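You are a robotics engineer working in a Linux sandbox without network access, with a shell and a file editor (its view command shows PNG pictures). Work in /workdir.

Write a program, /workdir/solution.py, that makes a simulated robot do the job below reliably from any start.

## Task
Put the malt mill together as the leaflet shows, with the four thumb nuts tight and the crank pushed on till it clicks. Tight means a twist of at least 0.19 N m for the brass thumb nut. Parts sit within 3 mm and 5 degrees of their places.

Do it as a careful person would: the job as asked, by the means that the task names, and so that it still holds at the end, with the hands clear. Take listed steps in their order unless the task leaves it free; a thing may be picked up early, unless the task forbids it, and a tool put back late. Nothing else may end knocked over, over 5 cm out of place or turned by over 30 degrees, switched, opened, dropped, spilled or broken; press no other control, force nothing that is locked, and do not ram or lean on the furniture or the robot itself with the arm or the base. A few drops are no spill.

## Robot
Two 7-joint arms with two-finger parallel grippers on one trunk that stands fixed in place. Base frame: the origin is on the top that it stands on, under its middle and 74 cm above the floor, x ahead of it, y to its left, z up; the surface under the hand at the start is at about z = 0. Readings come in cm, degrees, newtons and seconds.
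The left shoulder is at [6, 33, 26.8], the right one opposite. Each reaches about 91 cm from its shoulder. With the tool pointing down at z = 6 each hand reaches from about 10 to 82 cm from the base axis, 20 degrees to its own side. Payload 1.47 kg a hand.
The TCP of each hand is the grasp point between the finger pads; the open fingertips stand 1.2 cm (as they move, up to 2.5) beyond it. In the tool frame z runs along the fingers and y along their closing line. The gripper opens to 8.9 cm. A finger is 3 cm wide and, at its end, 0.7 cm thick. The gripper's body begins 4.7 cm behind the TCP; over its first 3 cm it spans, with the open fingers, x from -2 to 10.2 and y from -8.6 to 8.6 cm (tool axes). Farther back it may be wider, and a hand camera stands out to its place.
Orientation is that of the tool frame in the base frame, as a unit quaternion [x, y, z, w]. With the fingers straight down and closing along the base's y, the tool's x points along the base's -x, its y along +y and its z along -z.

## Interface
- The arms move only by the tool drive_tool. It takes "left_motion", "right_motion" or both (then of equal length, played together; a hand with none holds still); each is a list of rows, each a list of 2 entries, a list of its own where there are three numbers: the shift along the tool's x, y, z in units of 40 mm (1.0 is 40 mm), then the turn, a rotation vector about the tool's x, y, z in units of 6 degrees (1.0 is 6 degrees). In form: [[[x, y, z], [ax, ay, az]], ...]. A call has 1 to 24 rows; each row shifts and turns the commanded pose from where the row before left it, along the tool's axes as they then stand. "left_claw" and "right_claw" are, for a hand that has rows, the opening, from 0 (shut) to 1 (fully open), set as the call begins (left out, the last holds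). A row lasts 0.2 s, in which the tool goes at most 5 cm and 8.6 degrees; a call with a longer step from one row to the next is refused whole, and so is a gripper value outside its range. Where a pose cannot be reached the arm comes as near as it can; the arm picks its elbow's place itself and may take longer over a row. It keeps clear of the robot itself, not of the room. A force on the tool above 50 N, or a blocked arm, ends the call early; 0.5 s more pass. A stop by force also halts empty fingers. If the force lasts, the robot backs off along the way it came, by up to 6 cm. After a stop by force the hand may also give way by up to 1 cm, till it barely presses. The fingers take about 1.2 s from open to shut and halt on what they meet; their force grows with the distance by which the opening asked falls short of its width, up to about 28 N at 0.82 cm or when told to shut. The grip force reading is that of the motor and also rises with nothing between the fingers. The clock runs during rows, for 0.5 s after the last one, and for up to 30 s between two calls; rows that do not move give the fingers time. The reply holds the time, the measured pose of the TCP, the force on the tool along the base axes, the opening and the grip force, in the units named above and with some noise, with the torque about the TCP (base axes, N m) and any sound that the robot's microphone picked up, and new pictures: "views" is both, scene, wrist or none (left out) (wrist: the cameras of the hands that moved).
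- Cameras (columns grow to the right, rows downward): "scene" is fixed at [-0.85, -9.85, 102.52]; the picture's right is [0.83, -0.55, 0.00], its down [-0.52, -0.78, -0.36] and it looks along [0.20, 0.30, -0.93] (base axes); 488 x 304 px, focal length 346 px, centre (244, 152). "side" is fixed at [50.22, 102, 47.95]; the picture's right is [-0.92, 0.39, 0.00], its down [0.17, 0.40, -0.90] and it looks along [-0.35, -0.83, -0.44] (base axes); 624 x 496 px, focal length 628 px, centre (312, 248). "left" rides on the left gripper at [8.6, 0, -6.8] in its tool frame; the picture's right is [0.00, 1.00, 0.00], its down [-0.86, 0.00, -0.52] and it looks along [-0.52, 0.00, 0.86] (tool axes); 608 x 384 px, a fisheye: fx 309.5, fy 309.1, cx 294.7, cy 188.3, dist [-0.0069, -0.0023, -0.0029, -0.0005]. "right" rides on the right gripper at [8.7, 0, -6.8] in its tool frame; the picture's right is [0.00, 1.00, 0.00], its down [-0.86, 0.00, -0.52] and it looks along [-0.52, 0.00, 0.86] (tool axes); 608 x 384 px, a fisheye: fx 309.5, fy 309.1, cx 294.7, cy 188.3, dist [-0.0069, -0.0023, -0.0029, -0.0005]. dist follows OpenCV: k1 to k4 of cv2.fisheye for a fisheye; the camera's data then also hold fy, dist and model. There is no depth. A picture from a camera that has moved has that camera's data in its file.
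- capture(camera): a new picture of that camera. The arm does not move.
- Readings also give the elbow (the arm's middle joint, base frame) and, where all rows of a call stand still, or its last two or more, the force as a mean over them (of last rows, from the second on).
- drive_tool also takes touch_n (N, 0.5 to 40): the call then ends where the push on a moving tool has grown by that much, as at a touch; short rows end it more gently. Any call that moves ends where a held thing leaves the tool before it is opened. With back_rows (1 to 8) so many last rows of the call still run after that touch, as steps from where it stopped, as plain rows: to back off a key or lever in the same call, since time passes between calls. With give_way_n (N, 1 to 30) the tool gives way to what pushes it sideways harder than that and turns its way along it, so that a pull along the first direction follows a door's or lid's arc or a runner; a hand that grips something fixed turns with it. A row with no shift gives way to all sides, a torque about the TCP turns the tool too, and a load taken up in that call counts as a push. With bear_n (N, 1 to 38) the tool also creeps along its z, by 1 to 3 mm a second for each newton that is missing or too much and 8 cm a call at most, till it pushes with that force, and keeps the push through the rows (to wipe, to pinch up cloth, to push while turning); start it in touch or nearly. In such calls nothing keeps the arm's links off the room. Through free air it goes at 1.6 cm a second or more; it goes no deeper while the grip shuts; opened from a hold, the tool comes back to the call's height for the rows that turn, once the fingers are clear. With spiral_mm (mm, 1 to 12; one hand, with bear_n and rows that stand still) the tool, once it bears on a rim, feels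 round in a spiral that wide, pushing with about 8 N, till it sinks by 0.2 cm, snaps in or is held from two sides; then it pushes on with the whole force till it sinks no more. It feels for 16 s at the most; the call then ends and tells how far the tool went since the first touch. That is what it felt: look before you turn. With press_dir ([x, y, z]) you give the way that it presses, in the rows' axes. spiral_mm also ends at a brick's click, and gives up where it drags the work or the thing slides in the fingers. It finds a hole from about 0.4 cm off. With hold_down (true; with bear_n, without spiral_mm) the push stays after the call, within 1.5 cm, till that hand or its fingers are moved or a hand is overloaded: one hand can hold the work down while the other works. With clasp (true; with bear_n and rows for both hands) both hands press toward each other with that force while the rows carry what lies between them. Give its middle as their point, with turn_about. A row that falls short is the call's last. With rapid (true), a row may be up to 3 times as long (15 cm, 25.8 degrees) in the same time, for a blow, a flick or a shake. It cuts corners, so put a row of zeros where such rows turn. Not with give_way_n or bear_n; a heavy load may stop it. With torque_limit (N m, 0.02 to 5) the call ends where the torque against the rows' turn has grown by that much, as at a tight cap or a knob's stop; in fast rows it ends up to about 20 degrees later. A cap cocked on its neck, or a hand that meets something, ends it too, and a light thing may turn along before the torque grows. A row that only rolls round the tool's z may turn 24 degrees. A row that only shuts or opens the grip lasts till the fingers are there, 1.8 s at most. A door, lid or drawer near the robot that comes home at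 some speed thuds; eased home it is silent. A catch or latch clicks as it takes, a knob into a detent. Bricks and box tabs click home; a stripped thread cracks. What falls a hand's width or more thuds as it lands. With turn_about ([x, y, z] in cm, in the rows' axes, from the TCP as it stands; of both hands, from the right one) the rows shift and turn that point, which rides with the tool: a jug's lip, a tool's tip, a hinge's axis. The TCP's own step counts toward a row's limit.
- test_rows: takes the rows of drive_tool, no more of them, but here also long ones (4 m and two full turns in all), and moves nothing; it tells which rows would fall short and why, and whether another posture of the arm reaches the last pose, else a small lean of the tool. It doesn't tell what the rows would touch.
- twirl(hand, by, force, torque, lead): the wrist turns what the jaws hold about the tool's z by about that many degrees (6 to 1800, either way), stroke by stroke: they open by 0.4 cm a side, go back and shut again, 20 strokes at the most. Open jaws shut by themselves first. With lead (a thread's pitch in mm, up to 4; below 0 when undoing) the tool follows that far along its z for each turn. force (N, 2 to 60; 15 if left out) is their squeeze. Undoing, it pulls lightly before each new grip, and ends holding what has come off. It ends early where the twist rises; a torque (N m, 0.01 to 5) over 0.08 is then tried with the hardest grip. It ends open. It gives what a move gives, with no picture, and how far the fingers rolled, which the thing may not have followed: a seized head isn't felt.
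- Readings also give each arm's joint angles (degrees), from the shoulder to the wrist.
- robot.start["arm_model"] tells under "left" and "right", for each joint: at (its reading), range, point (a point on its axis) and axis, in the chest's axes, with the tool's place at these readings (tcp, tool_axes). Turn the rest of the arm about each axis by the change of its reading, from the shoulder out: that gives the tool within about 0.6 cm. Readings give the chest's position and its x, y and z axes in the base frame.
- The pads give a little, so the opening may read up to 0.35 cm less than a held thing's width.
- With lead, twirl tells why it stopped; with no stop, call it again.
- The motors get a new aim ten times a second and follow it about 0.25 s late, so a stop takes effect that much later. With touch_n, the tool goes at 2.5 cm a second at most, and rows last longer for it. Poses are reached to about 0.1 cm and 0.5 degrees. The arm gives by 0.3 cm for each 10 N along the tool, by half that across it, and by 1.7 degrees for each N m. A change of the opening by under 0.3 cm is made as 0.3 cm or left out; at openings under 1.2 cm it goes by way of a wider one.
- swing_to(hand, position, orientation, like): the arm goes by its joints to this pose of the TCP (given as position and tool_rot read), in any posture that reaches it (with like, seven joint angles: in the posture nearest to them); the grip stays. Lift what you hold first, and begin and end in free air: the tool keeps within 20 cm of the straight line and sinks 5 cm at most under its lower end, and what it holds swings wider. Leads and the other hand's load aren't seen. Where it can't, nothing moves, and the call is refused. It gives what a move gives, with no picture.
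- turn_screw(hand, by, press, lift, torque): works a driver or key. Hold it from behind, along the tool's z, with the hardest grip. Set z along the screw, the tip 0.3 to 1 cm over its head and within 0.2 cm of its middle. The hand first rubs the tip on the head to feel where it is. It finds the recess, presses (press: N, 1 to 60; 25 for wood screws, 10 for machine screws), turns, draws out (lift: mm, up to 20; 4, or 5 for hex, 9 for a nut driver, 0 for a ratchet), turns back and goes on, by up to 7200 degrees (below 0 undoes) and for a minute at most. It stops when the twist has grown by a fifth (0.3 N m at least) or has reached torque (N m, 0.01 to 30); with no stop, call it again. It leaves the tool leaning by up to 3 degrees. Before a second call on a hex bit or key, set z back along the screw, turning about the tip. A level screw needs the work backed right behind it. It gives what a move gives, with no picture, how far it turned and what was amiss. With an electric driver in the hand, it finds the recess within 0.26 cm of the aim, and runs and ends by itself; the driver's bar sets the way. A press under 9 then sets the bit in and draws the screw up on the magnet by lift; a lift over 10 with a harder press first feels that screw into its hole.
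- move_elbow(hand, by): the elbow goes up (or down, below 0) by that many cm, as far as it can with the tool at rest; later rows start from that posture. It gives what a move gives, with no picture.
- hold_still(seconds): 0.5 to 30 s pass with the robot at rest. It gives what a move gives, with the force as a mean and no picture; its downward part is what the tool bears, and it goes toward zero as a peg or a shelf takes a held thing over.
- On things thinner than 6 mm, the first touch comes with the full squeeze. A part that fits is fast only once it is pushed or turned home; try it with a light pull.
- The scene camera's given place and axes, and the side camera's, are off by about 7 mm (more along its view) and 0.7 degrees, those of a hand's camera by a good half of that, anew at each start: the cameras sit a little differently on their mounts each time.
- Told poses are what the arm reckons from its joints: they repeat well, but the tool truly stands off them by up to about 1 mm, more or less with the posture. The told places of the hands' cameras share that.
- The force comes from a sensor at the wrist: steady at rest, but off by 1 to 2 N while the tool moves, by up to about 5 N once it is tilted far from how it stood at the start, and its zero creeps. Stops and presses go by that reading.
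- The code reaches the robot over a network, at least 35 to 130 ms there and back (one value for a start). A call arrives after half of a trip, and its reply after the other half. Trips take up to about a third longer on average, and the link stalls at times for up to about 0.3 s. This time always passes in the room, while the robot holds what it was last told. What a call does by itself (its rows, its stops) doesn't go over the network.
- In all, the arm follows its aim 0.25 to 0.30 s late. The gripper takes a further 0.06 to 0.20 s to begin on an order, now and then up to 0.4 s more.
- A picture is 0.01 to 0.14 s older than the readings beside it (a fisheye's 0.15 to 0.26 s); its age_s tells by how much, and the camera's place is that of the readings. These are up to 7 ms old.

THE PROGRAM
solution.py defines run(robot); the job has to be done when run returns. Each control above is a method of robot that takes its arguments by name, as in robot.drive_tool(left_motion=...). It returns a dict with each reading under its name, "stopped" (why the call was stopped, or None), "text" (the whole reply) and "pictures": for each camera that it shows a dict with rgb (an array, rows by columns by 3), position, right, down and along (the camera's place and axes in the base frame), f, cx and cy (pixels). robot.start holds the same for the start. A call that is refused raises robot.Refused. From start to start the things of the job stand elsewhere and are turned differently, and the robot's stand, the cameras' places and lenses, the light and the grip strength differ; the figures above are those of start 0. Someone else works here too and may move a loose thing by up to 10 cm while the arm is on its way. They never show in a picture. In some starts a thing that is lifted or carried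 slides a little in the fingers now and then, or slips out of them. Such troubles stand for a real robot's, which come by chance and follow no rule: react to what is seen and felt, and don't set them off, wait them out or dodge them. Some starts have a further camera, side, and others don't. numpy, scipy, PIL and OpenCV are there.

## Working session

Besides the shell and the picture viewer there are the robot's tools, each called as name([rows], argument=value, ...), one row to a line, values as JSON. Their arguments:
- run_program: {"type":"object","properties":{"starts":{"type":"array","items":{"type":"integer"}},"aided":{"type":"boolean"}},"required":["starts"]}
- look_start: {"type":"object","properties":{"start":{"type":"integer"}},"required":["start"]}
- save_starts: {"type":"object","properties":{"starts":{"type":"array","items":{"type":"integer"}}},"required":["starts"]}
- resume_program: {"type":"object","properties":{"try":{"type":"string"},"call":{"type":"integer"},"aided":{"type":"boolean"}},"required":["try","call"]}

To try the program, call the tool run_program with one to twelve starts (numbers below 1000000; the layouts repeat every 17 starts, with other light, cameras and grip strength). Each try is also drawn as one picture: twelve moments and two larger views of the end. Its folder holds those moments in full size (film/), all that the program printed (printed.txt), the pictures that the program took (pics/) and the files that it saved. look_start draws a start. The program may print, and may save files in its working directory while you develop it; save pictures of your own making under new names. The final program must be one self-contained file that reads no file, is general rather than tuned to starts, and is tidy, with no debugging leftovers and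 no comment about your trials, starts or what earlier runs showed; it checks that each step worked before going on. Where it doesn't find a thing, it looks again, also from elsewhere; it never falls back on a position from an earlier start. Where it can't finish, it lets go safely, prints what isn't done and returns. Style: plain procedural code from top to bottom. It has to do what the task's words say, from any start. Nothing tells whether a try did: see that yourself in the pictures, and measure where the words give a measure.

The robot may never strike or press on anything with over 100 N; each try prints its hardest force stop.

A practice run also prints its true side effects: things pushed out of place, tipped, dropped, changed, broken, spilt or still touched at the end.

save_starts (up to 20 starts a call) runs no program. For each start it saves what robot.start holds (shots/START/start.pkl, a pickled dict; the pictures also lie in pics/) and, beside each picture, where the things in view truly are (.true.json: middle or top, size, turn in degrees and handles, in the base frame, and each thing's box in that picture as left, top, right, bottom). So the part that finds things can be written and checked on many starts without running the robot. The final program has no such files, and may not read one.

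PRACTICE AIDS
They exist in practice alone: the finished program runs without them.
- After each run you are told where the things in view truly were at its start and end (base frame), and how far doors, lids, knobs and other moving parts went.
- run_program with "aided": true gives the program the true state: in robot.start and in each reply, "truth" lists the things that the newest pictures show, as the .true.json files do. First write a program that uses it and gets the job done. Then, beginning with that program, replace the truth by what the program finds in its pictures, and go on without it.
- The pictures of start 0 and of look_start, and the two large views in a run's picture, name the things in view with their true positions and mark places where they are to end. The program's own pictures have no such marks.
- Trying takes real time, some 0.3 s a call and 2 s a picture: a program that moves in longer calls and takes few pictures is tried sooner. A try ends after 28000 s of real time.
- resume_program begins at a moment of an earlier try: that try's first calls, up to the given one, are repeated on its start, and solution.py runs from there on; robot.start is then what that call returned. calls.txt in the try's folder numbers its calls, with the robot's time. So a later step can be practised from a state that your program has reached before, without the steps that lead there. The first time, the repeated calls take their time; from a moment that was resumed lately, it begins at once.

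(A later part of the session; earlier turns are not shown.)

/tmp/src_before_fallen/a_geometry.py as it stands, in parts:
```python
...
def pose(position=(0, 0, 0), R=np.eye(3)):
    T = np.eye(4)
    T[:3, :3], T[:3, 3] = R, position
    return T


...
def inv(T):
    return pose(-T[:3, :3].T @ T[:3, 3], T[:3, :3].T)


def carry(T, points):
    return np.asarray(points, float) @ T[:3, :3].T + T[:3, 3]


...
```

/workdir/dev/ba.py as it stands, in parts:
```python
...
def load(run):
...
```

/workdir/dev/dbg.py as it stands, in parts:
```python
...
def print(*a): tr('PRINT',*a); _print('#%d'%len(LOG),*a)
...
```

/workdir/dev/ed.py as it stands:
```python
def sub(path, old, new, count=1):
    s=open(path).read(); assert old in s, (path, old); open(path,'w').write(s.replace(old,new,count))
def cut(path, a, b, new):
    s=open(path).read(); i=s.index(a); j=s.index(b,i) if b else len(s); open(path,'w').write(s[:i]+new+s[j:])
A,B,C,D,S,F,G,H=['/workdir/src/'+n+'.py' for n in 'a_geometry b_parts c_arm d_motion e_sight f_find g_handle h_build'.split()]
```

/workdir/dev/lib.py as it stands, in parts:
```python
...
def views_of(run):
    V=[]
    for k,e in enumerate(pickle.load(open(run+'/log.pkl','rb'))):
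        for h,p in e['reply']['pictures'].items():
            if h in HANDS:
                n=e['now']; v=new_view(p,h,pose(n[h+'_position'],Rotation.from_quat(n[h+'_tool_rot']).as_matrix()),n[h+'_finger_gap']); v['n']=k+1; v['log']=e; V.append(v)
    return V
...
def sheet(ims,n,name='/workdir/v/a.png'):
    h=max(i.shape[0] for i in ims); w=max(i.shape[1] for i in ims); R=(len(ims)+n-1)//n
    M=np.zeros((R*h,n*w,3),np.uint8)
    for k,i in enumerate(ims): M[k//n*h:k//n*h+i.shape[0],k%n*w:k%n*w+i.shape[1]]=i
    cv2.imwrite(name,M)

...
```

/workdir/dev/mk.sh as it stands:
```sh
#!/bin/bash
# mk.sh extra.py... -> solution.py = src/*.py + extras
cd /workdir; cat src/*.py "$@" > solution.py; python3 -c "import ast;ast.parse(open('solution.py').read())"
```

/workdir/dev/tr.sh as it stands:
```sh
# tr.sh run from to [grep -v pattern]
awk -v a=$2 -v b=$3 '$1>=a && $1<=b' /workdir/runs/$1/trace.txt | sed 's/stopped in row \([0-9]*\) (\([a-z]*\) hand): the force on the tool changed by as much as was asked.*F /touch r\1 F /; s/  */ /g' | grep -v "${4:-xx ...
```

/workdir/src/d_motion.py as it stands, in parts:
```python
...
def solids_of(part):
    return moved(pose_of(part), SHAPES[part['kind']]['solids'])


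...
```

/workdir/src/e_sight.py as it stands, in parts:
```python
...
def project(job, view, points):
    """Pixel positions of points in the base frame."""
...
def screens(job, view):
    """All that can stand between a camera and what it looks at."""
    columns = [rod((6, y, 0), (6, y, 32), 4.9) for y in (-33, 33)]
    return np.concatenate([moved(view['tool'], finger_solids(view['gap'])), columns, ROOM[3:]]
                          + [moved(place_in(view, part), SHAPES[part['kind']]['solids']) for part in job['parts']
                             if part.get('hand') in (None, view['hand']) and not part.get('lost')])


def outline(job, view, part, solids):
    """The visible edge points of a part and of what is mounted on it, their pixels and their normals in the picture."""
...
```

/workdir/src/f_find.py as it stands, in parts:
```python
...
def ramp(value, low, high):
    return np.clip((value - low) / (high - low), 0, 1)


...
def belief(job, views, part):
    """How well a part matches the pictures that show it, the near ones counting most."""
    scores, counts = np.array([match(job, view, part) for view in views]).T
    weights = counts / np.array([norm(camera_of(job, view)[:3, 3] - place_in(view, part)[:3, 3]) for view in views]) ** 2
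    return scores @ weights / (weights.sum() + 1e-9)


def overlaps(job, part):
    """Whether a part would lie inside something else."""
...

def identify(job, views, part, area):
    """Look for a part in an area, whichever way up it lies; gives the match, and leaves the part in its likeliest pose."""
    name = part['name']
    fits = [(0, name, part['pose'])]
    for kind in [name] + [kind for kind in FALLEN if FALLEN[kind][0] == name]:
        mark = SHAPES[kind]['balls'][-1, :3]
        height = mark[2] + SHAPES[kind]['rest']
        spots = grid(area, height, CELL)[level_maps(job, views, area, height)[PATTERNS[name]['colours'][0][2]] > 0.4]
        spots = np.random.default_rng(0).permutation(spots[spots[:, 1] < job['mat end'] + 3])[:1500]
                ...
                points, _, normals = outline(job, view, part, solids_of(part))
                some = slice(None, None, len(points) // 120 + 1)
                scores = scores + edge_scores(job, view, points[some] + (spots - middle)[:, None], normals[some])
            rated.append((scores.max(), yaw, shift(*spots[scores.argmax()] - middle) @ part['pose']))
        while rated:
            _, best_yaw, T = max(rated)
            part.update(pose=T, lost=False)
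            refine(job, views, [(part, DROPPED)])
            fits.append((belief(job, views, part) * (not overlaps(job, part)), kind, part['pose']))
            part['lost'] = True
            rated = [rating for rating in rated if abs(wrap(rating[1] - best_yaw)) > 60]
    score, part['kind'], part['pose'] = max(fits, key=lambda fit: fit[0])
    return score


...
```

```bash
cd /workdir; python3 - <<'EOF'
exec(open('/workdir/dev/lib.py').read())
V=views_of('/workdir/runs/018_start103'); L=pickle.load(open('/workdir/runs/018_start103/log.pkl','rb'))
ims=[]
for n in (440,475):
    v=min(V,key=lambda v:abs(v['n']-n)); job=L[v['n']-1]['job']
    for p in job['parts']: print(n,p['kind'],p.get('lost'),p.get('hand'),bool(p.get('on')),p['pose'][:3,3])
    im=v['picture']['rgb'][...,::-1].copy()
    for P in ((38,32.8,0.5),(21.1,29.5,1.1),(21.4,33.2,0.7),(39.6,28.5,1.2)): cv2.circle(im,tuple(project(job,v,np.array(P)).astype(int).tolist()),14,(0,0,255),1)
    ims.append(im[::-1,::-1])
sheet(ims,2)
EOF
```

```text
440 frame False None False [27.95  18.217  0.035]
440 leaflet False None False [49.56  20.652  0.125]
440 hopper False None False [42.478 52.08   0.069]
440 drive False None True [26.851 17.112 11.008]
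440 idler False None True [29.3   19.253 10.914]
440 cradle False None False [20.937 -3.732  0.009]
440 crank False None False [31.589 -6.098  1.158]
440 block False None True [31.834 13.486  8.796]
440 bar False None True [31.907 13.5   11.075]
440 block False None True [24.336 22.698  8.682]
440 bar False None True [24.168 22.702 10.921]
440 nut False None True [35.462 16.542 12.972]
440 nut False left False [29.635 38.146 -0.086]
440 nut False None False [ 8.16  24.709  0.023]
440 nut False None True [20.489 19.673 13.304]
475 frame False None False [27.981 18.193  0.04 ]
475 leaflet False None False [49.56  20.652  0.125]
475 hopper False None False [42.478 52.08   0.069]
475 drive False None True [26.851 17.112 11.008]
475 idler False None True [29.3   19.253 10.914]
475 cradle False None False [20.937 -3.732  0.009]
475 crank False None False [31.589 -6.098  1.158]
475 block False None True [31.834 13.486  8.796]
475 bar False None True [31.907 13.5   11.075]
475 block False None True [24.336 22.698  8.682]
475 bar False None True [24.168 22.702 10.921]
475 nut False None True [35.462 16.542 12.972]
475 nut False left False [29.834 38.127 -0.   ]
475 nut False None False [ 8.16  24.709  0.023]
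475 nut False None True [20.489 19.673 13.304]
```

View /workdir/v/a.png

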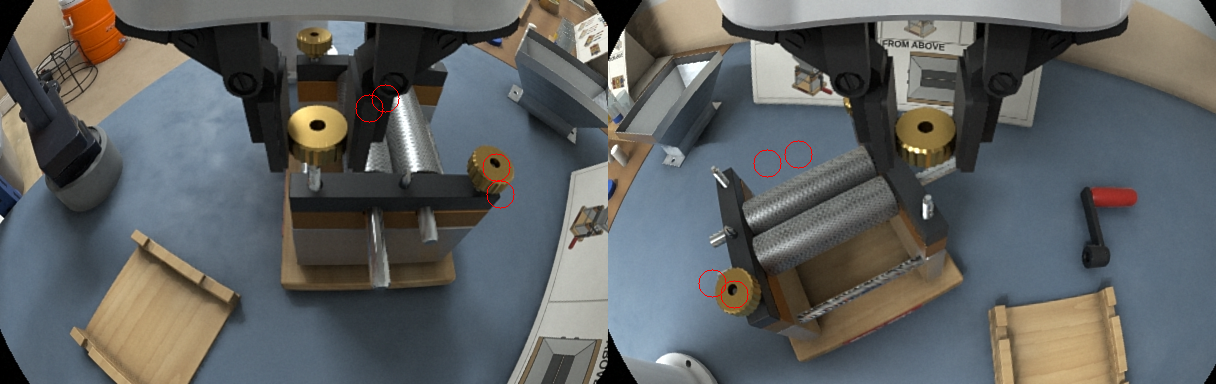

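```bash
cd /workdir; python3 - <<'EOF'
exec(open('dev/ed.py').read())
sub(F,'''def identify(job, views, part, area):''','''def exposure(job, views, part):
    """The share of a part's outline that nothing else hides in these pictures."""
    seen = sum(len(outline(job, view, part, screens(job, view))[0]) for view in views)
    return seen / (1 + sum(len(outline(job, view, part, solids_of(part))[0]) for view in views))


def identify(job, views, part, area):''')
sub(F,'''fits.append((belief(job, views, part) * (not overlaps(job, part)), kind, part['pose']))''','''credit = ramp(exposure(job, views, part), 0.2, 0.6) * (not overlaps(job, part))
            fits.append((credit * belief(job, views, part), kind, part['pose']))''')
EOF
python3 dev/i1.py; dev/mk.sh dev/dbg.py
```

```text
111 355 left dist 34 0.75 nut [ 17.125 -13.535   0.078] -0 0.7s
111 358 left dist 18 0.76 overturned nut [ 17.176 -13.441   1.732] -0 0.6s
111 361 left dist 15 0.71 overturned nut [ 17.134 -13.38    1.616] 2 0.7s
111 375 left dist 15 0.70 overturned nut [ 17.153 -13.408   1.603] 1 0.7s
111 400 left dist 14 0.71 overturned nut [15.77   0.485  1.734] 2 0.8s
102 362 right dist 34 0.55 nut on its rim [ 4.767 18.247  1.203] -142 0.4s
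102 364 right dist 34 0.55 nut on its rim [ 4.888 18.32   1.266] -141 0.5s
102 366 right dist 35 0.71 nut on its rim [ 4.876 18.213  1.2  ] -150 0.4s
102 370 left dist 35 0.63 nut on its rim [ 4.806 18.264  1.216] -145 0.5s
102 374 left dist 41 0.72 nut on its rim [ 4.655 18.252  1.193] -141 0.5s
102 376 left dist 44 0.39 tipped nut [ 5.473 17.004  0.5  ] -148 0.4s
102 379 left dist 53 0.75 nut on its rim [-10.282  10.346   1.275] 143 0.4s
102 382 right dist 49 0.70 nut on its rim [ 3.738 16.715  1.279] 37 0.4s
102 385 left dist 46 0.78 nut on its rim [ 4.694 18.233  1.184] -143 0.4s
102 389 left dist 51 0.75 nut on its rim [ 3.174 16.831  1.252] 40 0.4s
102 398 left dist 51 0.53 tipped nut [-12.294  15.932   0.6  ] -89 0.4s
102 402 right dist 57 0.68 nut on its rim [ 4.82  18.24   1.418] -150 0.4s
102 406 left dist 56 0.76 nut on its rim [ 2.759 16.737  1.23 ] 39 0.4s
102 411 left dist 37 0.60 nut on its rim [ 4.877 18.126  1.324] -148 0.4s
102 414 left dist 35 0.00 nut [ 5.705 -7.728 -0.092] 150 0.1s
103 440 left dist 43 0.49 tipped nut [16.541 23.168  0.571] -167 0.4s
103 444 left dist 44 0.51 tipped nut [15.496 24.089  0.527] -167 0.5s
103 446 left dist 43 0.49 tipped nut [16.355 23.244  0.584] -168 0.4s
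103 450 left dist 44 0.37 tipped nut [14.485 23.4    0.515] -21 0.5s
103 452 left dist 43 0.56 tipped nut [16.246 23.232  0.551] -168 0.4s
103 462 left dist 34 0.86 nut [29.867 38.072  0.128] -0 0.4s
103 465 left dist 19 0.81 nut [29.773 38.095  0.095] 1 0.4s
103 468 left dist 15 0.82 nut [29.797 38.12   0.045] -0 0.4s
103 475 left dist 42 0.22 nut on its rim [20.786 29.214  1.236] -174 0.4s
103 477 left dist 40 0.55 tipped nut [21.815 33.559  0.552] 117 0.4s
```

run_program(starts=[121,122,124,125])

```text
start 121: the program ran to its end; ended at 1118 s after 567 calls; force stops 0; side effects: none; picture: runs/019_start121/film.png
truly, at the start (base frame, cm): mill frame middle [22.4, 28.0, 7.3], turned -85.0 degrees; bronze bearing block middle [13.6, 40.1, 1.1], turned -88.0 degrees; black bearing bar middle [32.6, 40.0, 1.4], turned -86.0 degrees; bronze bearing block middle [33.6, 46.3, 1.1], turned -93.0 degrees; black bearing bar middle [42.3, 58.3, 1.4], turned 166.0 degrees; long drive roller middle [19.6, -3.7, 2.2], turned -175.0 degrees; short idler roller middle [26.5, -1.9, 2.2], turned -175.0 degrees; grain hopper middle [19.3, 58.0, 5.0], turned -14.0 degrees; brass thumb nut middle [7.6, 23.1, 0.9], turned -161.0 degrees; brass thumb nut middle [29.9, 15.4, 0.9], turned 59.0 degrees; brass thumb nut middle [10.4, 0.6, 0.9], turned -173.0 degrees; brass thumb nut middle [37.0, 26.1, 0.9], turned 178.0 degrees; red handled crank middle [40.1, 6.8, 1.2], turned 20.0 degrees; mill leaflet middle [58.8, 26.3, 13.3], turned -87.0 degrees; roller cradle middle [22.9, -2.2, 1.1], turned -85.0 degrees; red banded airlock middle [42.2, 73.5, 5.5], turned 90.0 degrees
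truly, at the end (base frame, cm): mill frame middle [27.9, 19.0, 7.3], turned -41.0 degrees; bronze bearing block middle [32.5, 15.1, 9.9], turned -41.0 degrees; black bearing bar middle [23.4, 22.9, 12.4], turned -41.0 degrees; bronze bearing block middle [23.4, 23.0, 9.9], turned -41.0 degrees; black bearing bar middle [32.5, 15.1, 12.4], turned 139.0 degrees; long drive roller middle [27.9, 17.0, 11.0], turned -131.0 degrees; short idler roller middle [28.9, 20.3, 11.0], turned -131.0 degrees; grain hopper middle [27.9, 19.1, 17.6], turned -41.0 degrees; brass thumb nut middle [29.3, 11.4, 13.4], turned 105.0 degrees; brass thumb nut middle [20.2, 19.3, 13.4], turned 87.0 degrees; brass thumb nut middle [26.5, 26.5, 13.4], turned -177.0 degrees; brass thumb nut middle [35.6, 18.6, 13.4], turned 114.0 degrees; red handled crank middle [37.5, 8.6, 7.3], turned -131.0 degrees; yellow bung middle [20.7, 73.5, 1.6], turned 90.0 degrees; red bung middle [20.7, 80.5, 1.6], turned 90.0 degrees; blue dust cap middle [28.0, 73.5, 0.6], turned 90.0 degrees
#344 Mishap: the nut is not where it was
#567 The mill is put together.

start 122: the program ran to its end; ended at 1307 s after 677 calls; force stops 0; side effects: none; picture: runs/019_start122/film.png
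truly, at the start (base frame, cm): mill frame middle [18.4, 19.1, 7.3], turned 93.0 degrees; bronze bearing block middle [23.7, 40.8, 1.1], turned 50.0 degrees; black bearing bar middle [33.7, 28.6, 1.4], turned -123.0 degrees; bronze bearing block middle [42.6, 32.9, 1.1], turned -177.0 degrees; black bearing bar middle [40.1, 16.1, 1.4], turned -62.0 degrees; long drive roller middle [21.6, -8.0, 2.2], turned -178.0 degrees; short idler roller middle [28.5, -6.6, 2.2], turned -178.0 degrees; grain hopper middle [30.0, 53.9, 5.0], turned -178.0 degrees; brass thumb nut middle [43.5, 22.8, 0.9], turned -11.0 degrees; brass thumb nut middle [37.0, 37.2, 0.9], turned -95.0 degrees; brass thumb nut middle [12.6, 4.6, 0.9], turned 84.0 degrees; brass thumb nut middle [29.4, 7.4, 0.9], turned -82.0 degrees; red handled crank middle [38.9, 1.8, 1.2], turned -2.0 degrees; red banded airlock middle [42.2, 68.5, 5.5], turned 90.0 degrees; mill leaflet middle [60.0, 21.5, 13.3], turned -90.0 degrees; white airlock bell middle [34.7, 68.5, 2.1], turned 90.0 degrees
truly, at the end (base frame, cm): mill frame middle [27.2, 14.8, 7.3], turned -64.0 degrees; bronze bearing block middle [29.9, 9.4, 9.9], turned 116.0 degrees; black bearing bar middle [30.0, 9.4, 12.4], turned -63.0 degrees; bronze bearing block middle [24.6, 20.2, 9.9], turned 116.0 degrees; black bearing bar middle [24.7, 20.1, 12.4], turned -64.0 degrees; long drive roller middle [26.5, 12.9, 11.0], turned 27.0 degrees; short idler roller middle [28.6, 15.6, 11.0], turned -154.0 degrees; grain hopper middle [27.3, 14.8, 17.6], turned 117.0 degrees; brass thumb nut middle [25.6, 7.3, 13.4], turned -95.0 degrees; brass thumb nut middle [34.2, 11.5, 13.4], turned -26.0 degrees; brass thumb nut middle [20.3, 18.0,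 13.4], turned -19.0 degrees; red handled crank middle [39.3, 1.5, 1.2], turned -3.0 degrees; red bung middle [20.7, 75.5, 1.6], turned 90.0 degrees; yellow bung middle [20.7, 68.5, 1.6], turned 90.0 degrees; blue bung middle [20.7, 82.5, 1.6], turned 90.0 degrees; yellow dust cap middle [28.0, 75.5, 0.6], turned 90.0 degrees
#512 Mishap: the crank has not clicked home
#547 Mishap: the crank has not clicked home
#586 Mishap: the crank has not clicked home
#623 Mishap: the crank has not clicked home
#636 Mishap: the fingers cannot get round the crank
#670 Mishap: the crank has not clicked home
#677 Not done: crank

start 124: the program ran to its end; ended at 1434 s after 746 calls; force stops 0; side effects: none; picture: runs/019_start124/film.png
truly, at the start (base frame, cm): mill frame middle [25.4, 13.3, 7.3], turned -174.0 degrees; bronze bearing block middle [29.3, 29.8, 1.1], turned -5.0 degrees; black bearing bar middle [42.1, 17.8, 1.4], turned -171.0 degrees; bronze bearing block middle [33.5, 39.9, 1.1], turned -89.0 degrees; black bearing bar middle [41.8, 51.5, 1.4], turned -1.0 degrees; long drive roller middle [21.0, -9.4, 2.2], turned -167.0 degrees; short idler roller middle [27.6, -6.7, 2.2], turned -167.0 degrees; grain hopper middle [29.0, 54.1, 5.0], turned -118.0 degrees; brass thumb nut middle [20.3, 35.4, 0.9], turned -107.0 degrees; brass thumb nut middle [12.3, 19.7, 0.9], turned -63.0 degrees; brass thumb nut middle [40.7, 6.7, 0.9], turned 168.0 degrees; brass thumb nut middle [7.7, -0.3, 0.9], turned -142.0 degrees; red handled crank middle [40.0, -3.0, 1.2], turned 4.0 degrees; mill leaflet middle [56.5, 15.9, 13.3], turned -90.0 degrees; red banded airlock middle [42.2, 68.5, 5.5], turned 90.0 degrees; white airlock bell middle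 [34.7, 68.5, 2.1], turned 90.0 degrees
truly, at the end (base frame, cm): mill frame middle [28.2, 16.0, 7.3], turned -62.0 degrees; bronze bearing block middle [25.3, 21.3, 9.9], turned 118.0 degrees; black bearing bar middle [25.4, 21.3, 12.4], turned 118.0 degrees; bronze bearing block middle [31.1, 10.7, 9.9], turned -62.0 degrees; black bearing bar middle [31.1, 10.7, 12.4], turned -62.0 degrees; long drive roller middle [27.3, 14.4, 11.0], turned 28.0 degrees; short idler roller middle [29.5, 16.8, 11.0], turned -151.0 degrees; grain hopper middle [28.1, 16.0, 17.6], turned -62.0 degrees; brass thumb nut middle [26.8, 8.5, 13.4], turned 169.0 degrees; brass thumb nut middle [35.3, 13.0, 13.4], turned 95.0 degrees; brass thumb nut middle [21.2, 19.0, 13.4], turned -158.0 degrees; brass thumb nut middle [29.6, 23.6, 13.4], turned -106.0 degrees; red handled crank middle [40.3, -3.9, 1.2], turned 8.0 degrees; red bung middle [20.7, 75.5, 1.6], turned 90.0 degrees; yellow bung middle [20.7, 68.5, 1.6], turned 90.0 degrees; yellow dust cap middle [28.0, 75.5, 0.6], turned 90.0 degrees
#425 Mishap: a nut has not come tight
#437 Mishap: a nut has not come tight
#537 Mishap: the crank has not clicked home
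#572 Mishap: the crank has not clicked home
#614 Mishap: the crank has not clicked home
#658 Mishap: the crank has not clicked home
#698 Mishap: the crank has not clicked home
#740 Mishap: the crank has not clicked home
#746 Not done: crank

start 125: the program ran to its end; ended at 1159 s after 608 calls; force stops 0; side effects: none; picture: runs/019_start125/film.png
truly, at the start (base frame, cm): mill frame middle [21.4, 24.7, 7.3], turned -97.0 degrees; bronze bearing block middle [33.8, 28.8, 1.1], turned 6.0 degrees; black bearing bar middle [18.6, 51.5, 1.4], turned -163.0 degrees; bronze bearing block middle [7.8, 19.7, 1.1], turned 16.0 degrees; black bearing bar middle [31.6, 40.6, 1.4], turned -102.0 degrees; long drive roller middle [10.3, -4.9, 2.2], turned -173.0 degrees; short idler roller middle [17.1, -2.8, 2.2], turned -173.0 degrees; grain hopper middle [38.3, 56.5, 5.0], turned 6.0 degrees; brass thumb nut middle [39.8, 26.9, 0.9], turned -146.0 degrees; brass thumb nut middle [27.8, 8.7, 0.9], turned -25.0 degrees; brass thumb nut middle [45.3, -1.5, 0.9], turned -3.0 degrees; brass thumb nut middle [5.6, 9.9, 0.9], turned 134.0 degrees; red handled crank middle [37.6, 7.7, 1.2], turned 2.0 degrees; mill leaflet middle [55.3, 24.2, 13.3], turned -90.0 degrees; roller cradle middle [13.5, -3.3, 1.1], turned -83.0 degrees; red banded airlock middle [37.2, 73.5, 5.5], turned 90.0 degrees
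truly, at the end (base frame, cm): mill frame middle [28.1, 14.0, 7.3], turned -61.0 degrees; bronze bearing block middle [31.1, 8.8, 9.9], turned 119.0 degrees; black bearing bar middle [31.1, 8.7, 12.4], turned 119.0 degrees; bronze bearing block middle [25.1, 19.3, 9.9], turned -60.0 degrees; black bearing bar middle [25.1, 19.1, 12.4], turned -60.0 degrees; long drive roller middle [27.3, 12.3, 11.0], turned -150.0 degrees; short idler roller middle [29.5, 14.7, 11.0], turned -150.0 degrees; grain hopper middle [28.1, 13.8, 17.6], turned -60.0 degrees; brass thumb nut middle [29.3, 21.6, 13.4], turned 168.0 degrees; brass thumb nut middle [21.0, 16.8, 13.4], turned 11.0 degrees; brass thumb nut middle [35.2, 11.1, 13.4], turned -59.0 degrees; brass thumb nut middle [26.9, 6.4, 13.4], turned 140.0 degrees; red handled crank middle [33.7, 1.2, 7.3], turned 30.0 degrees; yellow bung middle [15.7, 73.5, 1.6], turned 90.0 degrees; red bung middle [15.7, 80.5, 1.6], turned 90.0 degrees; blue bung middle [15.7, 87.5, 1.6], turned 90.0 degrees
#310 Mishap: the nut is not where it was
#526 Mishap: the crank has not clicked home
#564 Mishap: the crank has not clicked home
#608 The mill is put together.
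```

```bash
cd /workdir; dev/tr.sh 019_start121 520 600; echo; dev/tr.sh 019_start122 470 550
```

```text
bash: dev/tr.sh: Permission denied
bash: dev/tr.sh: Permission denied
```

View /workdir/runs/019_start121/film.png

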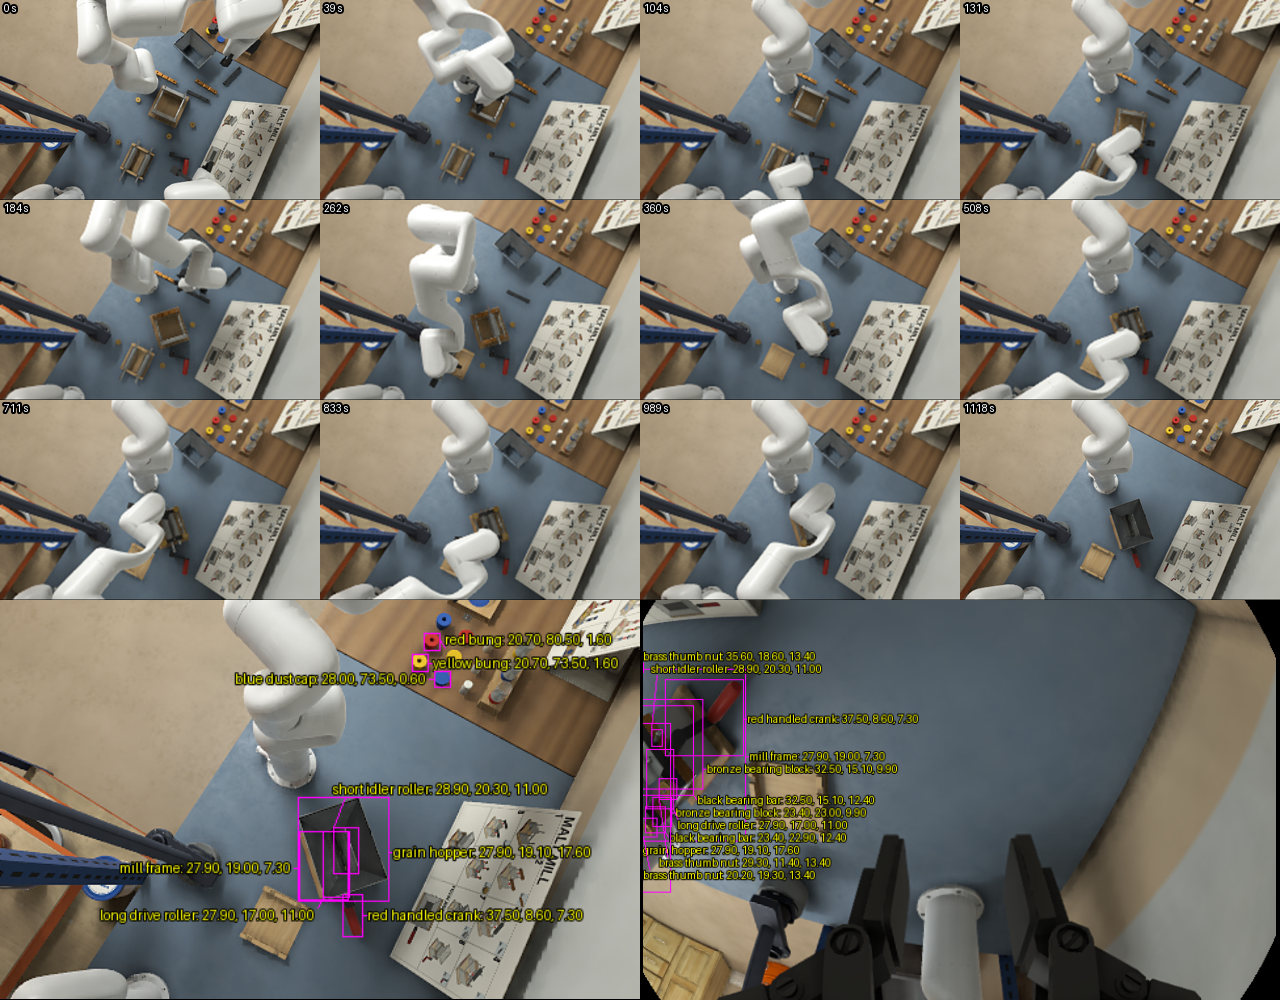

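```bash
cd /workdir; chmod +x dev/tr.sh; sed -i '1i #!/bin/bash' dev/tr.sh; dev/tr.sh 019_start121 520 600; echo; dev/tr.sh 019_start122 470 550
```

```text
 523 1060 search hopper 0.67 [ 0.04 -0.04 -0.05 0.68 -0.22 -0.02]
 523 1060 match sight_frame frame 0.67 315 [27.97 19. -0.01] -40.9
 525 1063 search hopper 0.65 [ 0.04 -0.04 -0.08 0.79 -0.2 -0.02]
 525 1063 match sight_frame frame 0.72 240 [27.97 19.02 -0.01] -40.8
 527 1067 STOP touch r7 F [0.1, -0.3, -0.2] T [0.1, -0.04, 0.01]
 527 1067 inserted [-0.02 0.03 0.14 0.05 -0.06 0.09] F [ 0.27 -0.16 -0.2 ] T [0.1, -0.04, 0.01]
 530 1070 match mount_part hopper 0.72 536 off [-0.01 0.04 12.72 -0.01 0.06 0.11]
 530 1070 STEP mount_crank 
 530 1070 plan plan_fitting crank [35.03 9.93] ('left', 16, 'pitch 15', array([34.2, 11.5])) 0.1s
 535 1077 match take crank 0.61 173 [35.02 9.81 1.18] -69.5
 538 1080 match take crank 0.56 150 [34.93 9.79 1.15] -69.0
 540 1084 took crank left 2.40 27.90
 543 1087 search crank 0.63 [-0.05 0.05 -0.04 1. -0.99 -0.05]
 543 1087 match sight_frame frame 0.77 143 [28.05 19.05 0.08] -42.1
 545 1090 search crank 0.63 [-0.06 0.02 -0.01 0.42 -0.53 0.06]
 545 1090 match sight_frame frame 0.77 144 [27.76 19.05 0.02] -40.5
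 547 1092 search crank 0.63 [-0.05 0.03 -0.02 0.6 -0.7 0.02]
 547 1092 match sight_frame frame 0.76 144 [27.61 18.98 0.01] -39.4
 549 1096 STOP touch r8 F [1.1, -1.1, -0.9] T [0.06, -0.19, -0.03]
 549 1096 inserted [ 0.22 0.03 0.15 0. -0.02 -0.08] F [ 1.55 -0.15 -0.9 ] T [0.06, -0.19, -0.03]
 560 1105 text: heard: snap
 562 1109 STOP touch r8 F [-0.6, 1.2, 3.3] T [-0.12, 0.03, -0.31]
 567 1118 PRINT The mill is put together.

 470 1002 took hopper left 0.29 24.80
 474 1008 search hopper 0.75 [ 0.05 0.08 0.09 -0.11 -0.16 -0.08]
 474 1008 match sight_frame frame 0.73 373 [26.74 14.95 0.01] -60.3
 476 1012 search hopper 0.76 [ 0.06 0.08 0.07 -0.17 -0.2 -0.09]
 476 1012 match sight_frame frame 0.74 386 [26.84 14.98 0.01] -60.0
 478 1015 STOP touch r7 F [0.0, -0.1, -1.2] T [0.03, -0.05, -0.01]
 478 1015 inserted [-0.04 -0.03 0.05 -0.11 0.17 -0.12] F [ 0.09 -0.05 -1.2 ] T [0.03, -0.05, -0.01]
 481 1019 match mount_part hopper 0.78 566 off [ 0.05 0.03 12.68 0.11 -0.19 -0.22]
 481 1019 STEP mount_crank 
 481 1019 plan plan_fitting crank [35.35 6.64] ('right', 14, 'pitch 15', array([30.3, 5.9])) 0.1s
 486 1029 match take crank 0.58 173 [35.4 6.61 1.27] -92.3
 489 1032 match take crank 0.60 152 [35.42 6.68 1.23] -92.4
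 491 1036 took crank right 2.39 27.80
 495 1041 search crank 0.66 [-0.11 0.04 0.02 0.38 -1.27 0.08]
 495 1041 match sight_frame frame 0.77 159 [26.72 15.2 0.06] -60.7
 497 1044 search crank 0.62 [-0.08 0.07 -0.01 0.87 -1.69 0.08]
 497 1044 match sight_frame frame 0.77 157 [26.62 15.2 0.07] -60.1
 499 1048 STOP touch r8 F [0.4, -0.3, -0.8] T [-0.1, -0.14, -0.04]
 499 1048 inserted [ 0.11 0.03 -0.05 -0.05 -0.16 0.16] F [ 0.46 0.2 -0.8 ] T [-0.1, -0.14, -0.04]
 509 1056 text: heard: snap
 512 1064 text: heard: pop
 512 1064 PRINT Mishap: the crank has not clicked home
 518 1075 plan plan_fitting crank [35.42 6.68] ('right', 17, 'pitch 15', array([30. , 6.1])) 0.1s
 521 1078 match take crank 0.57 172 [35.58 6.47 1.23] -92.4
 524 1081 match take crank 0.57 152 [35.6 6.51 1.18] -92.4
 526 1085 took crank right 2.39 27.70
 530 1092 search crank 0.62 [-0.03 0.04 0.01 -0.04 -0.98 0.05]
 530 1092 match sight_frame frame 0.82 162 [26.73 15.29 0.06] -60.9
 532 1095 search crank 0.58 [-0.01 0.05 -0.02 0.02 -1.16 0.19]
 532 1095 match sight_frame frame 0.76 161 [26.68 15.22 0.07] -60.5
 534 1099 STOP touch r8 F [0.3, -0.6, 0.0] T [-0.07, -0.11, 0.01]
 534 1099 inserted [ 0.15 0. 0.03 -0.39 0.15 0.27] F [ 0.67 -0.03 -0. ] T [-0.07, -0.11, 0.01]
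 544 1107 text: heard: snap
 547 1115 text: heard: pop
 547 1115 PRINT Mishap: the crank has not clicked home
```

```bash
cd /workdir; cat > dev/c1.py <<'EOF'
exec(open('/workdir/dev/lib.py').read())
run,a,b=sys.argv[1],int(sys.argv[2]),int(sys.argv[3])
L=pickle.load(open(f'/workdir/runs/{run}/log.pkl','rb'))
F=L[a]['job']['frame']['pose']
for k in range(a-1,b):
    e=L[k]; ar=e['args']; h=ar.get('hand') or ('left' if 'left_motion' in ar else 'right'); n=e['now']
    T=pose(n[h+'_position'],Rotation.from_quat(n[h+'_tool_rot']).as_matrix())
    print(k+1,e['control'],'t',n['t'],'pos',carry(inv(F),T[:3,3]).round(2),'F',(F[:3,:3].T@n[h+'_contact_force']).round(1),'T',(F[:3,:3].T@n[h+'_ft_torque']).round(2),'gap',n[h+'_finger_gap'],{k:v for k,v in ar.items() if 'motion' not in k and k not in('like','position','orientation')},e['reply'].get('heard',''),(e['reply']['stopped'] or '')[:150])
EOF
python3 dev/c1.py 019_start122 499 513; python3 dev/c1.py 019_start121 549 566
```

```text
499 drive_tool t 1047.6 pos [16.71  5.92 12.79] F [ 0.5  0.2 -0.8] T [ 0.07 -0.16 -0.04] gap 2.39 {'touch_n': 4}  stopped in row 8 (right hand): the force on the tool changed by as much as was asked; the commanded pose now lies on the row's line, as far along as t
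500 drive_tool t 1048.4 pos [16.69  5.89 12.82] F [ 3.1 -0.2 -0.5] T [ 0.02 -0.16  0.04] gap 2.39 {}  
501 drive_tool t 1049.3 pos [16.68  5.9  12.84] F [ 4.3  0.7 -1.6] T [ 0.11 -0.23  0.04] gap 2.39 {}  
502 drive_tool t 1050.1 pos [16.68  5.93 12.82] F [ 5.8  0.4 -0.7] T [ 0.06 -0.17  0.09] gap 2.39 {}  
503 drive_tool t 1051.0 pos [16.62  5.97 12.82] F [ 8.2  0.2 -1.8] T [ 0.14 -0.16  0.2 ] gap 2.39 {}  
504 drive_tool t 1051.8 pos [16.59  5.97 12.84] F [ 8.8  1.1 -1.8] T [ 0.15 -0.17  0.2 ] gap 2.39 {}  
505 drive_tool t 1052.7 pos [16.52  5.99 12.86] F [11.3  1.  -0.4] T [ 0.04 -0.16  0.42] gap 2.39 {}  
506 drive_tool t 1053.6 pos [16.45  6.05 12.85] F [13.2  0.6  0.2] T [ 0.   -0.14  0.58] gap 2.39 {}  
507 drive_tool t 1054.4 pos [16.44  6.05 12.86] F [14.1  1.4  0.2] T [ 0.01 -0.18  0.59] gap 2.44 {}  
508 drive_tool t 1055.3 pos [16.32  6.12 12.9 ] F [15.6  1.8  0.6] T [-0.02 -0.31  0.7 ] gap 2.44 {}  
509 drive_tool t 1056.2 pos [16.27  6.12 12.93] F [16.4  2.   0.8] T [ 0.   -0.34  0.54] gap 2.44 {} snap 
510 drive_tool t 1057.6 pos [16.37  5.97 12.92] F [ 8.9  1.9 -0.4] T [ 0.09 -0.28  0.18] gap 2.39 {}  
511 drive_tool t 1059.8 pos [16.83  5.79 12.85] F [-7.2  0.5 -0.1] T [-0.03 -0.12 -0.52] gap 2.39 {'touch_n': 8}  
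512 drive_tool t 1064.1 pos [20.81  5.88 12.95] F [-0.7  0.  -0.9] T [ 0.03 -0.17 -0.01] gap 2.39 {} pop 
513 drive_tool t 1064.9 pos [20.78  5.89 12.96] F [-0.7 -0.  -0.9] T [ 0.04 -0.17 -0.01] gap 2.39 {'right_claw': 0.0}  
549 drive_tool t 1095.5 pos [16.81  5.85 12.97] F [ 1.5 -0.2 -0.9] T [ 0.17 -0.11 -0.03] gap 2.4 {'touch_n': 4}  stopped in row 8 (left hand): the force on the tool changed by as much as was asked; the commanded pose now lies on the row's line, as far along as th
550 drive_tool t 1096.4 pos [16.8   5.83 12.98] F [ 3.4  0.7 -0.7] T [ 0.14 -0.13 -0.05] gap 2.4 {}  
551 drive_tool t 1097.2 pos [16.79  5.87 13.04] F [ 7.2  0.7 -1.9] T [ 0.21 -0.14  0.09] gap 2.4 {}  
552 drive_tool t 1098.0 pos [16.73  5.89 13.1 ] F [ 8.9  1.1 -0.8] T [ 0.14 -0.08  0.16] gap 2.4 {}  
553 drive_tool t 1098.9 pos [16.63  5.91 13.11] F [ 9.5  0.7 -0.6] T [ 0.13 -0.03  0.23] gap 2.4 {}  
554 drive_tool t 1099.7 pos [16.49  5.87 13.08] F [10.4  1.3 -0.4] T [ 0.14 -0.03  0.27] gap 2.4 {}  
555 drive_tool t 1100.5 pos [16.37  5.9  13.15] F [12.4  1.1 -0.5] T [ 0.14 -0.04  0.42] gap 2.4 {}  
556 drive_tool t 1101.4 pos [16.32  5.94 13.24] F [13.5  1.8 -0.6] T [ 0.17 -0.15  0.47] gap 2.45 {}  
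557 drive_tool t 1102.2 pos [16.29  5.95 13.31] F [15.4  2.5 -0.3] T [ 0.15 -0.26  0.52] gap 2.45 {}  
558 drive_tool t 1103.1 pos [16.26  5.96 13.34] F [16.7  1.9 -0.2] T [ 0.16 -0.3   0.6 ] gap 2.45 {}  
559 drive_tool t 1103.9 pos [16.21  5.97 13.42] F [19.3  3.  -1. ] T [ 0.17 -0.37  0.63] gap 2.45 {}  
560 drive_tool t 1104.7 pos [16.18  5.99 13.46] F [21.   2.8 -0.9] T [ 0.18 -0.45  0.63] gap 2.45 {} snap 
561 drive_tool t 1106.2 pos [16.4   5.87 13.29] F [9.5 0.7 3.2] T [-0.11 -0.22  0.06] gap 2.4 {}  
562 drive_tool t 1108.6 pos [17.    5.78 13.04] F [-1.2  0.5  3.3] T [-0.11 -0.05 -0.31] gap 2.4 {'touch_n': 8}  stopped in row 8 (left hand): the force on the tool changed by as much as was asked; the commanded pose now lies on the row's line, as far along as th
563 drive_tool t 1109.8 pos [16.82  5.76 13.07] F [ 4.6 -0.4  3.4] T [-0.14 -0.06 -0.25] gap 2.4 {}  
564 drive_tool t 1111.4 pos [16.83  5.75 13.05] F [-0.1 -0.7  1.3] T [ 0.09 -0.04 -0.02] gap 3.52 {'left_claw': 0.3941441441441441}  
565 drive_tool t 1112.9 pos [18.36  5.85 19.65] F [ 0.  -0.5  1.2] T [ 0.05 -0.03 -0.01] gap 3.52 {}  
566 swing_to t 1115.6 pos [10.97 20.39 25.56] F [0.4 0.  1.1] T [0.01 0.06 0.  ] gap 3.52 {'hand': 'left'}  
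```

```bash
cd /workdir; dev/tr.sh 019_start124 395 445 match; python3 dev/c1.py 019_start124 420 450 | grep twirl; dev/tr.sh 019_start124 500 760 'match\|search'; dev/tr.sh 019_start125 500 760 'match\|search'
```

```text
 395 726 roll 258 F [1.1, -2.3, 0.8] T [-0.02, 0.05, 0.04] q7 116.80 z 16.00 gap 2.48
 398 735 roll 258 F [-0.1, -0.6, 3.0] T [-0.06, 0.05, 0.03] q7 117.50 z 16.05 gap 2.48
 401 745 roll 258 F [0.2, 0.2, 0.2] T [-0.02, 0.15, -0.01] q7 117.80 z 16.01 gap 2.52
 404 755 roll 258 F [0.1, 0.6, -0.2] T [-0.06, 0.07, 0.04] q7 118.30 z 15.94 gap 2.56
 407 762 STOP stopped in row 8 (right hand): the torque grew by the amount asked; the commanded pose is now the measured one F [2.1, 3.1, 0.0] T [-0.06, 0.08, -0.03]
 407 762 roll 258 F [2.1, 3.1, 0.0] T [-0.06, 0.08, -0.03] q7 -33.50 z 16.01 gap 2.56
 410 782 STOP the twist at the wrist rose to the torque asked for F [0.9, 0.2, -0.2] T [-0.07, 0.14, 0.02]
 410 782 text: fingers rolled: 47.0
 410 782 text: strokes: 2
 411 783 STEP tighten (6.0, -4.8)
 418 803 roll 258 F [-1.4, 0.9, 3.1] T [0.04, 0.02, 0.03] q7 -111.30 z 15.88 gap 2.56
 421 810 STOP stopped in row 5 (left hand): the torque grew by the amount asked; the commanded pose is now the measured one F [0.1, -0.2, 0.7] T [0.02, 0.02, -0.02]
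 421 810 roll 258 F [0.1, -0.2, 0.7] T [0.02, 0.02, -0.02] q7 90.50 z 16.00 gap 2.56
 424 855 text: fingers rolled: 720.0
 424 855 text: strokes: 5
 425 857 PRINT Mishap: a nut has not come tight
 430 869 roll 258 F [1.5, 1.9, 3.4] T [0.07, 0.05, 0.02] q7 -112.60 z 15.90 gap 2.60
 433 876 STOP stopped in row 4 (left hand): the torque grew by the amount asked; the commanded pose is now the measured one F [0.0, -0.8, 0.1] T [0.01, -0.02, -0.03]
 433 876 roll 258 F [0.0, -0.8, 0.1] T [0.01, -0.02, -0.03] q7 109.10 z 15.92 gap 2.60
 436 921 text: fingers rolled: 720.0
 436 921 text: strokes: 5
 437 923 PRINT Mishap: a nut has not come tight
 442 933 STOP stopped in row 11 (left hand): the torque grew by the amount asked; the commanded pose is now the measured one F [-0.2, 0.4, 0.2] T [0.0, 0.06, -0.07]
 442 933 roll 258 F [-0.2, 0.4, 0.2] T [0.0, 0.06, -0.07] q7 -17.10 z 15.87 gap 2.48
 445 952 STOP the twist at the wrist rose to the torque asked for F [-0.1, -0.3, 0.1] T [0.05, 0.0, 0.0]
 445 952 text: fingers rolled: 39.0
 445 952 text: strokes: 2
424 twirl t 855.1 pos [ 5.94 -4.82 15.69] F [ 0.3 -0.2 -0.1] T [ 0.03  0.05 -0.  ] gap 3.84 {'hand': 'left', 'by': 720, 'lead': 1, 'torque': 0.25}  
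436 twirl t 921.2 pos [ 5.95 -4.82 15.69] F [0.7 0.  0.2] T [-0.01  0.11 -0.01] gap 3.88 {'hand': 'left', 'by': 720, 'lead': 1, 'torque': 0.25}  
445 twirl t 952.2 pos [ 5.97 -4.82 15.85] F [ 0.2 -0.2  0.1] T [ 0.03  0.04 -0.  ] gap 3.92 {'hand': 'left', 'by': 720, 'lead': 1, 'torque': 0.25}  the twist at the wrist rose to the torque asked for
 509 1106 took crank right 2.40 28.00
 518 1119 STOP touch r8 F [2.2, -0.2, -0.3] T [-0.07, 0.16, 0.13]
 518 1119 inserted [ 0.02 0.06 0.09 -0.18 0.3 0.12] F [ 1.29 1.79 -0.31] T [-0.07, 0.16, 0.13]
 537 1141 PRINT Mishap: the crank has not clicked home
 542 1150 plan plan_fitting crank [35.95 1.33] ('right', 21, 'pitch 15', array([31.5, 7. ])) 0.1s
 552 1166 took crank right 2.40 28.30
 559 1176 inserted [ 0.1 -0.02 0.05 -0.14 0.04 0.02] F [ 2.81 1.58 -1.1 ] T [-0.16, 0.09, 0.07]
 569 1185 text: heard: snap
 572 1193 text: heard: pop
 572 1193 PRINT Mishap: the crank has not clicked home
 577 1202 plan plan_fitting crank [36.04 1.3 ] ('right', 29, 'pitch 25', array([31.4, 7.2])) 0.0s
 587 1218 took crank right 2.40 28.00
 597 1233 inserted [ 0.01 0.04 0.08 -0.05 0.38 -0.09] F [2.17 2.32 0.3 ] T [0.0, 0.21, 0.11]
 611 1245 text: heard: snap
 614 1253 text: heard: pop
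 614 1253 PRINT Mishap: the crank has not clicked home
 619 1263 plan plan_fitting crank [36.08 1.19] ('right', 31, 'pitch 25', array([31.4, 7. ])) 0.0s
 627 1274 took crank right 2.40 28.20
 639 1291 STOP touch r8 F [2.0, 0.4, -0.2] T [-0.12, 0.13, 0.08]
 639 1291 inserted [ 0.05 0.03 0.05 -0.21 0.11 -0.15] F [ 0.62 1.94 -0.2 ] T [-0.12, 0.13, 0.08]
 658 1313 PRINT Mishap: the crank has not clicked home
 663 1323 plan plan_fitting crank [36.04 0.94] ('right', 39, 'pitch 25', array([31.4, 6.8])) 0.0s
 671 1332 took crank right 2.40 27.90
 681 1346 inserted [ 0.01 0.09 0.09 -0.3 0.33 0.11] F [ 2.53 1.45 -0.3 ] T [-0.04, 0.17, 0.23]
 695 1358 text: heard: snap
 698 1367 text: heard: pop
 698 1367 PRINT Mishap: the crank has not clicked home
 703 1377 plan plan_fitting crank [35.96 0.72] ('right', 47, 'pitch 25', array([31.4, 6.8])) 0.0s
 711 1387 took crank right 2.40 27.60
 721 1400 STOP touch r8 F [1.9, -0.4, 0.0] T [-0.07, 0.18, 0.16]
 721 1400 inserted [ 0.01 0.03 -0. 0.04 -0.08 0.13] F [ 1.25 1.48 -0. ] T [-0.07, 0.18, 0.16]
 740 1422 PRINT Mishap: the crank has not clicked home
 746 1434 PRINT Not done: crank
 500 1003 took crank right 2.41 28.00
 510 1017 STOP touch r8 F [0.1, 0.8, -0.3] T [0.01, 0.01, -0.12]
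 510 1017 inserted [ 0.52 0.04 -0.02 0.17 -0.08 0.09] F [-0.64 0.49 -0.3 ] T [0.01, 0.01, -0.12]
 523 1028 text: heard: snap
 526 1036 text: heard: pop
 526 1036 PRINT Mishap: the crank has not clicked home
 533 1050 plan plan_fitting crank [37.09 0.6 ] ('right', 25, 'pitch 15', array([31.2, 5. ])) 0.1s
 541 1059 took crank right 2.41 27.60
 551 1073 STOP touch r8 F [0.8, -2.9, -1.9] T [0.11, -0.11, 0.15]
 551 1073 inserted [-0.03 0.11 0.07 0.16 0.01 0.27] F [ 2.92 -0.75 -1.89] T [0.11, -0.11, 0.15]
 561 1081 text: heard: snap
 564 1089 text: heard: pop
 564 1089 PRINT Mishap: the crank has not clicked home
 570 1100 plan plan_fitting crank [37.26 0.71] ('left', 32, 'pitch 15', array([31.3, 4.9])) 0.1s
 582 1121 took crank left 2.41 28.20
 594 1140 STOP touch r8 F [1.2, -1.1, -1.3] T [0.04, 0.02, 0.09]
 594 1140 inserted [0.12 0.03 0.09 0.04 0.08 0.09] F [ 1.55 0.51 -1.3 ] T [0.04, 0.02, 0.09]
 600 1145 text: heard: snap
 602 1148 STOP touch r7 F [0.3, 0.6, -1.7] T [0.01, -0.08, 0.04]
 608 1159 PRINT The mill is put together.
```

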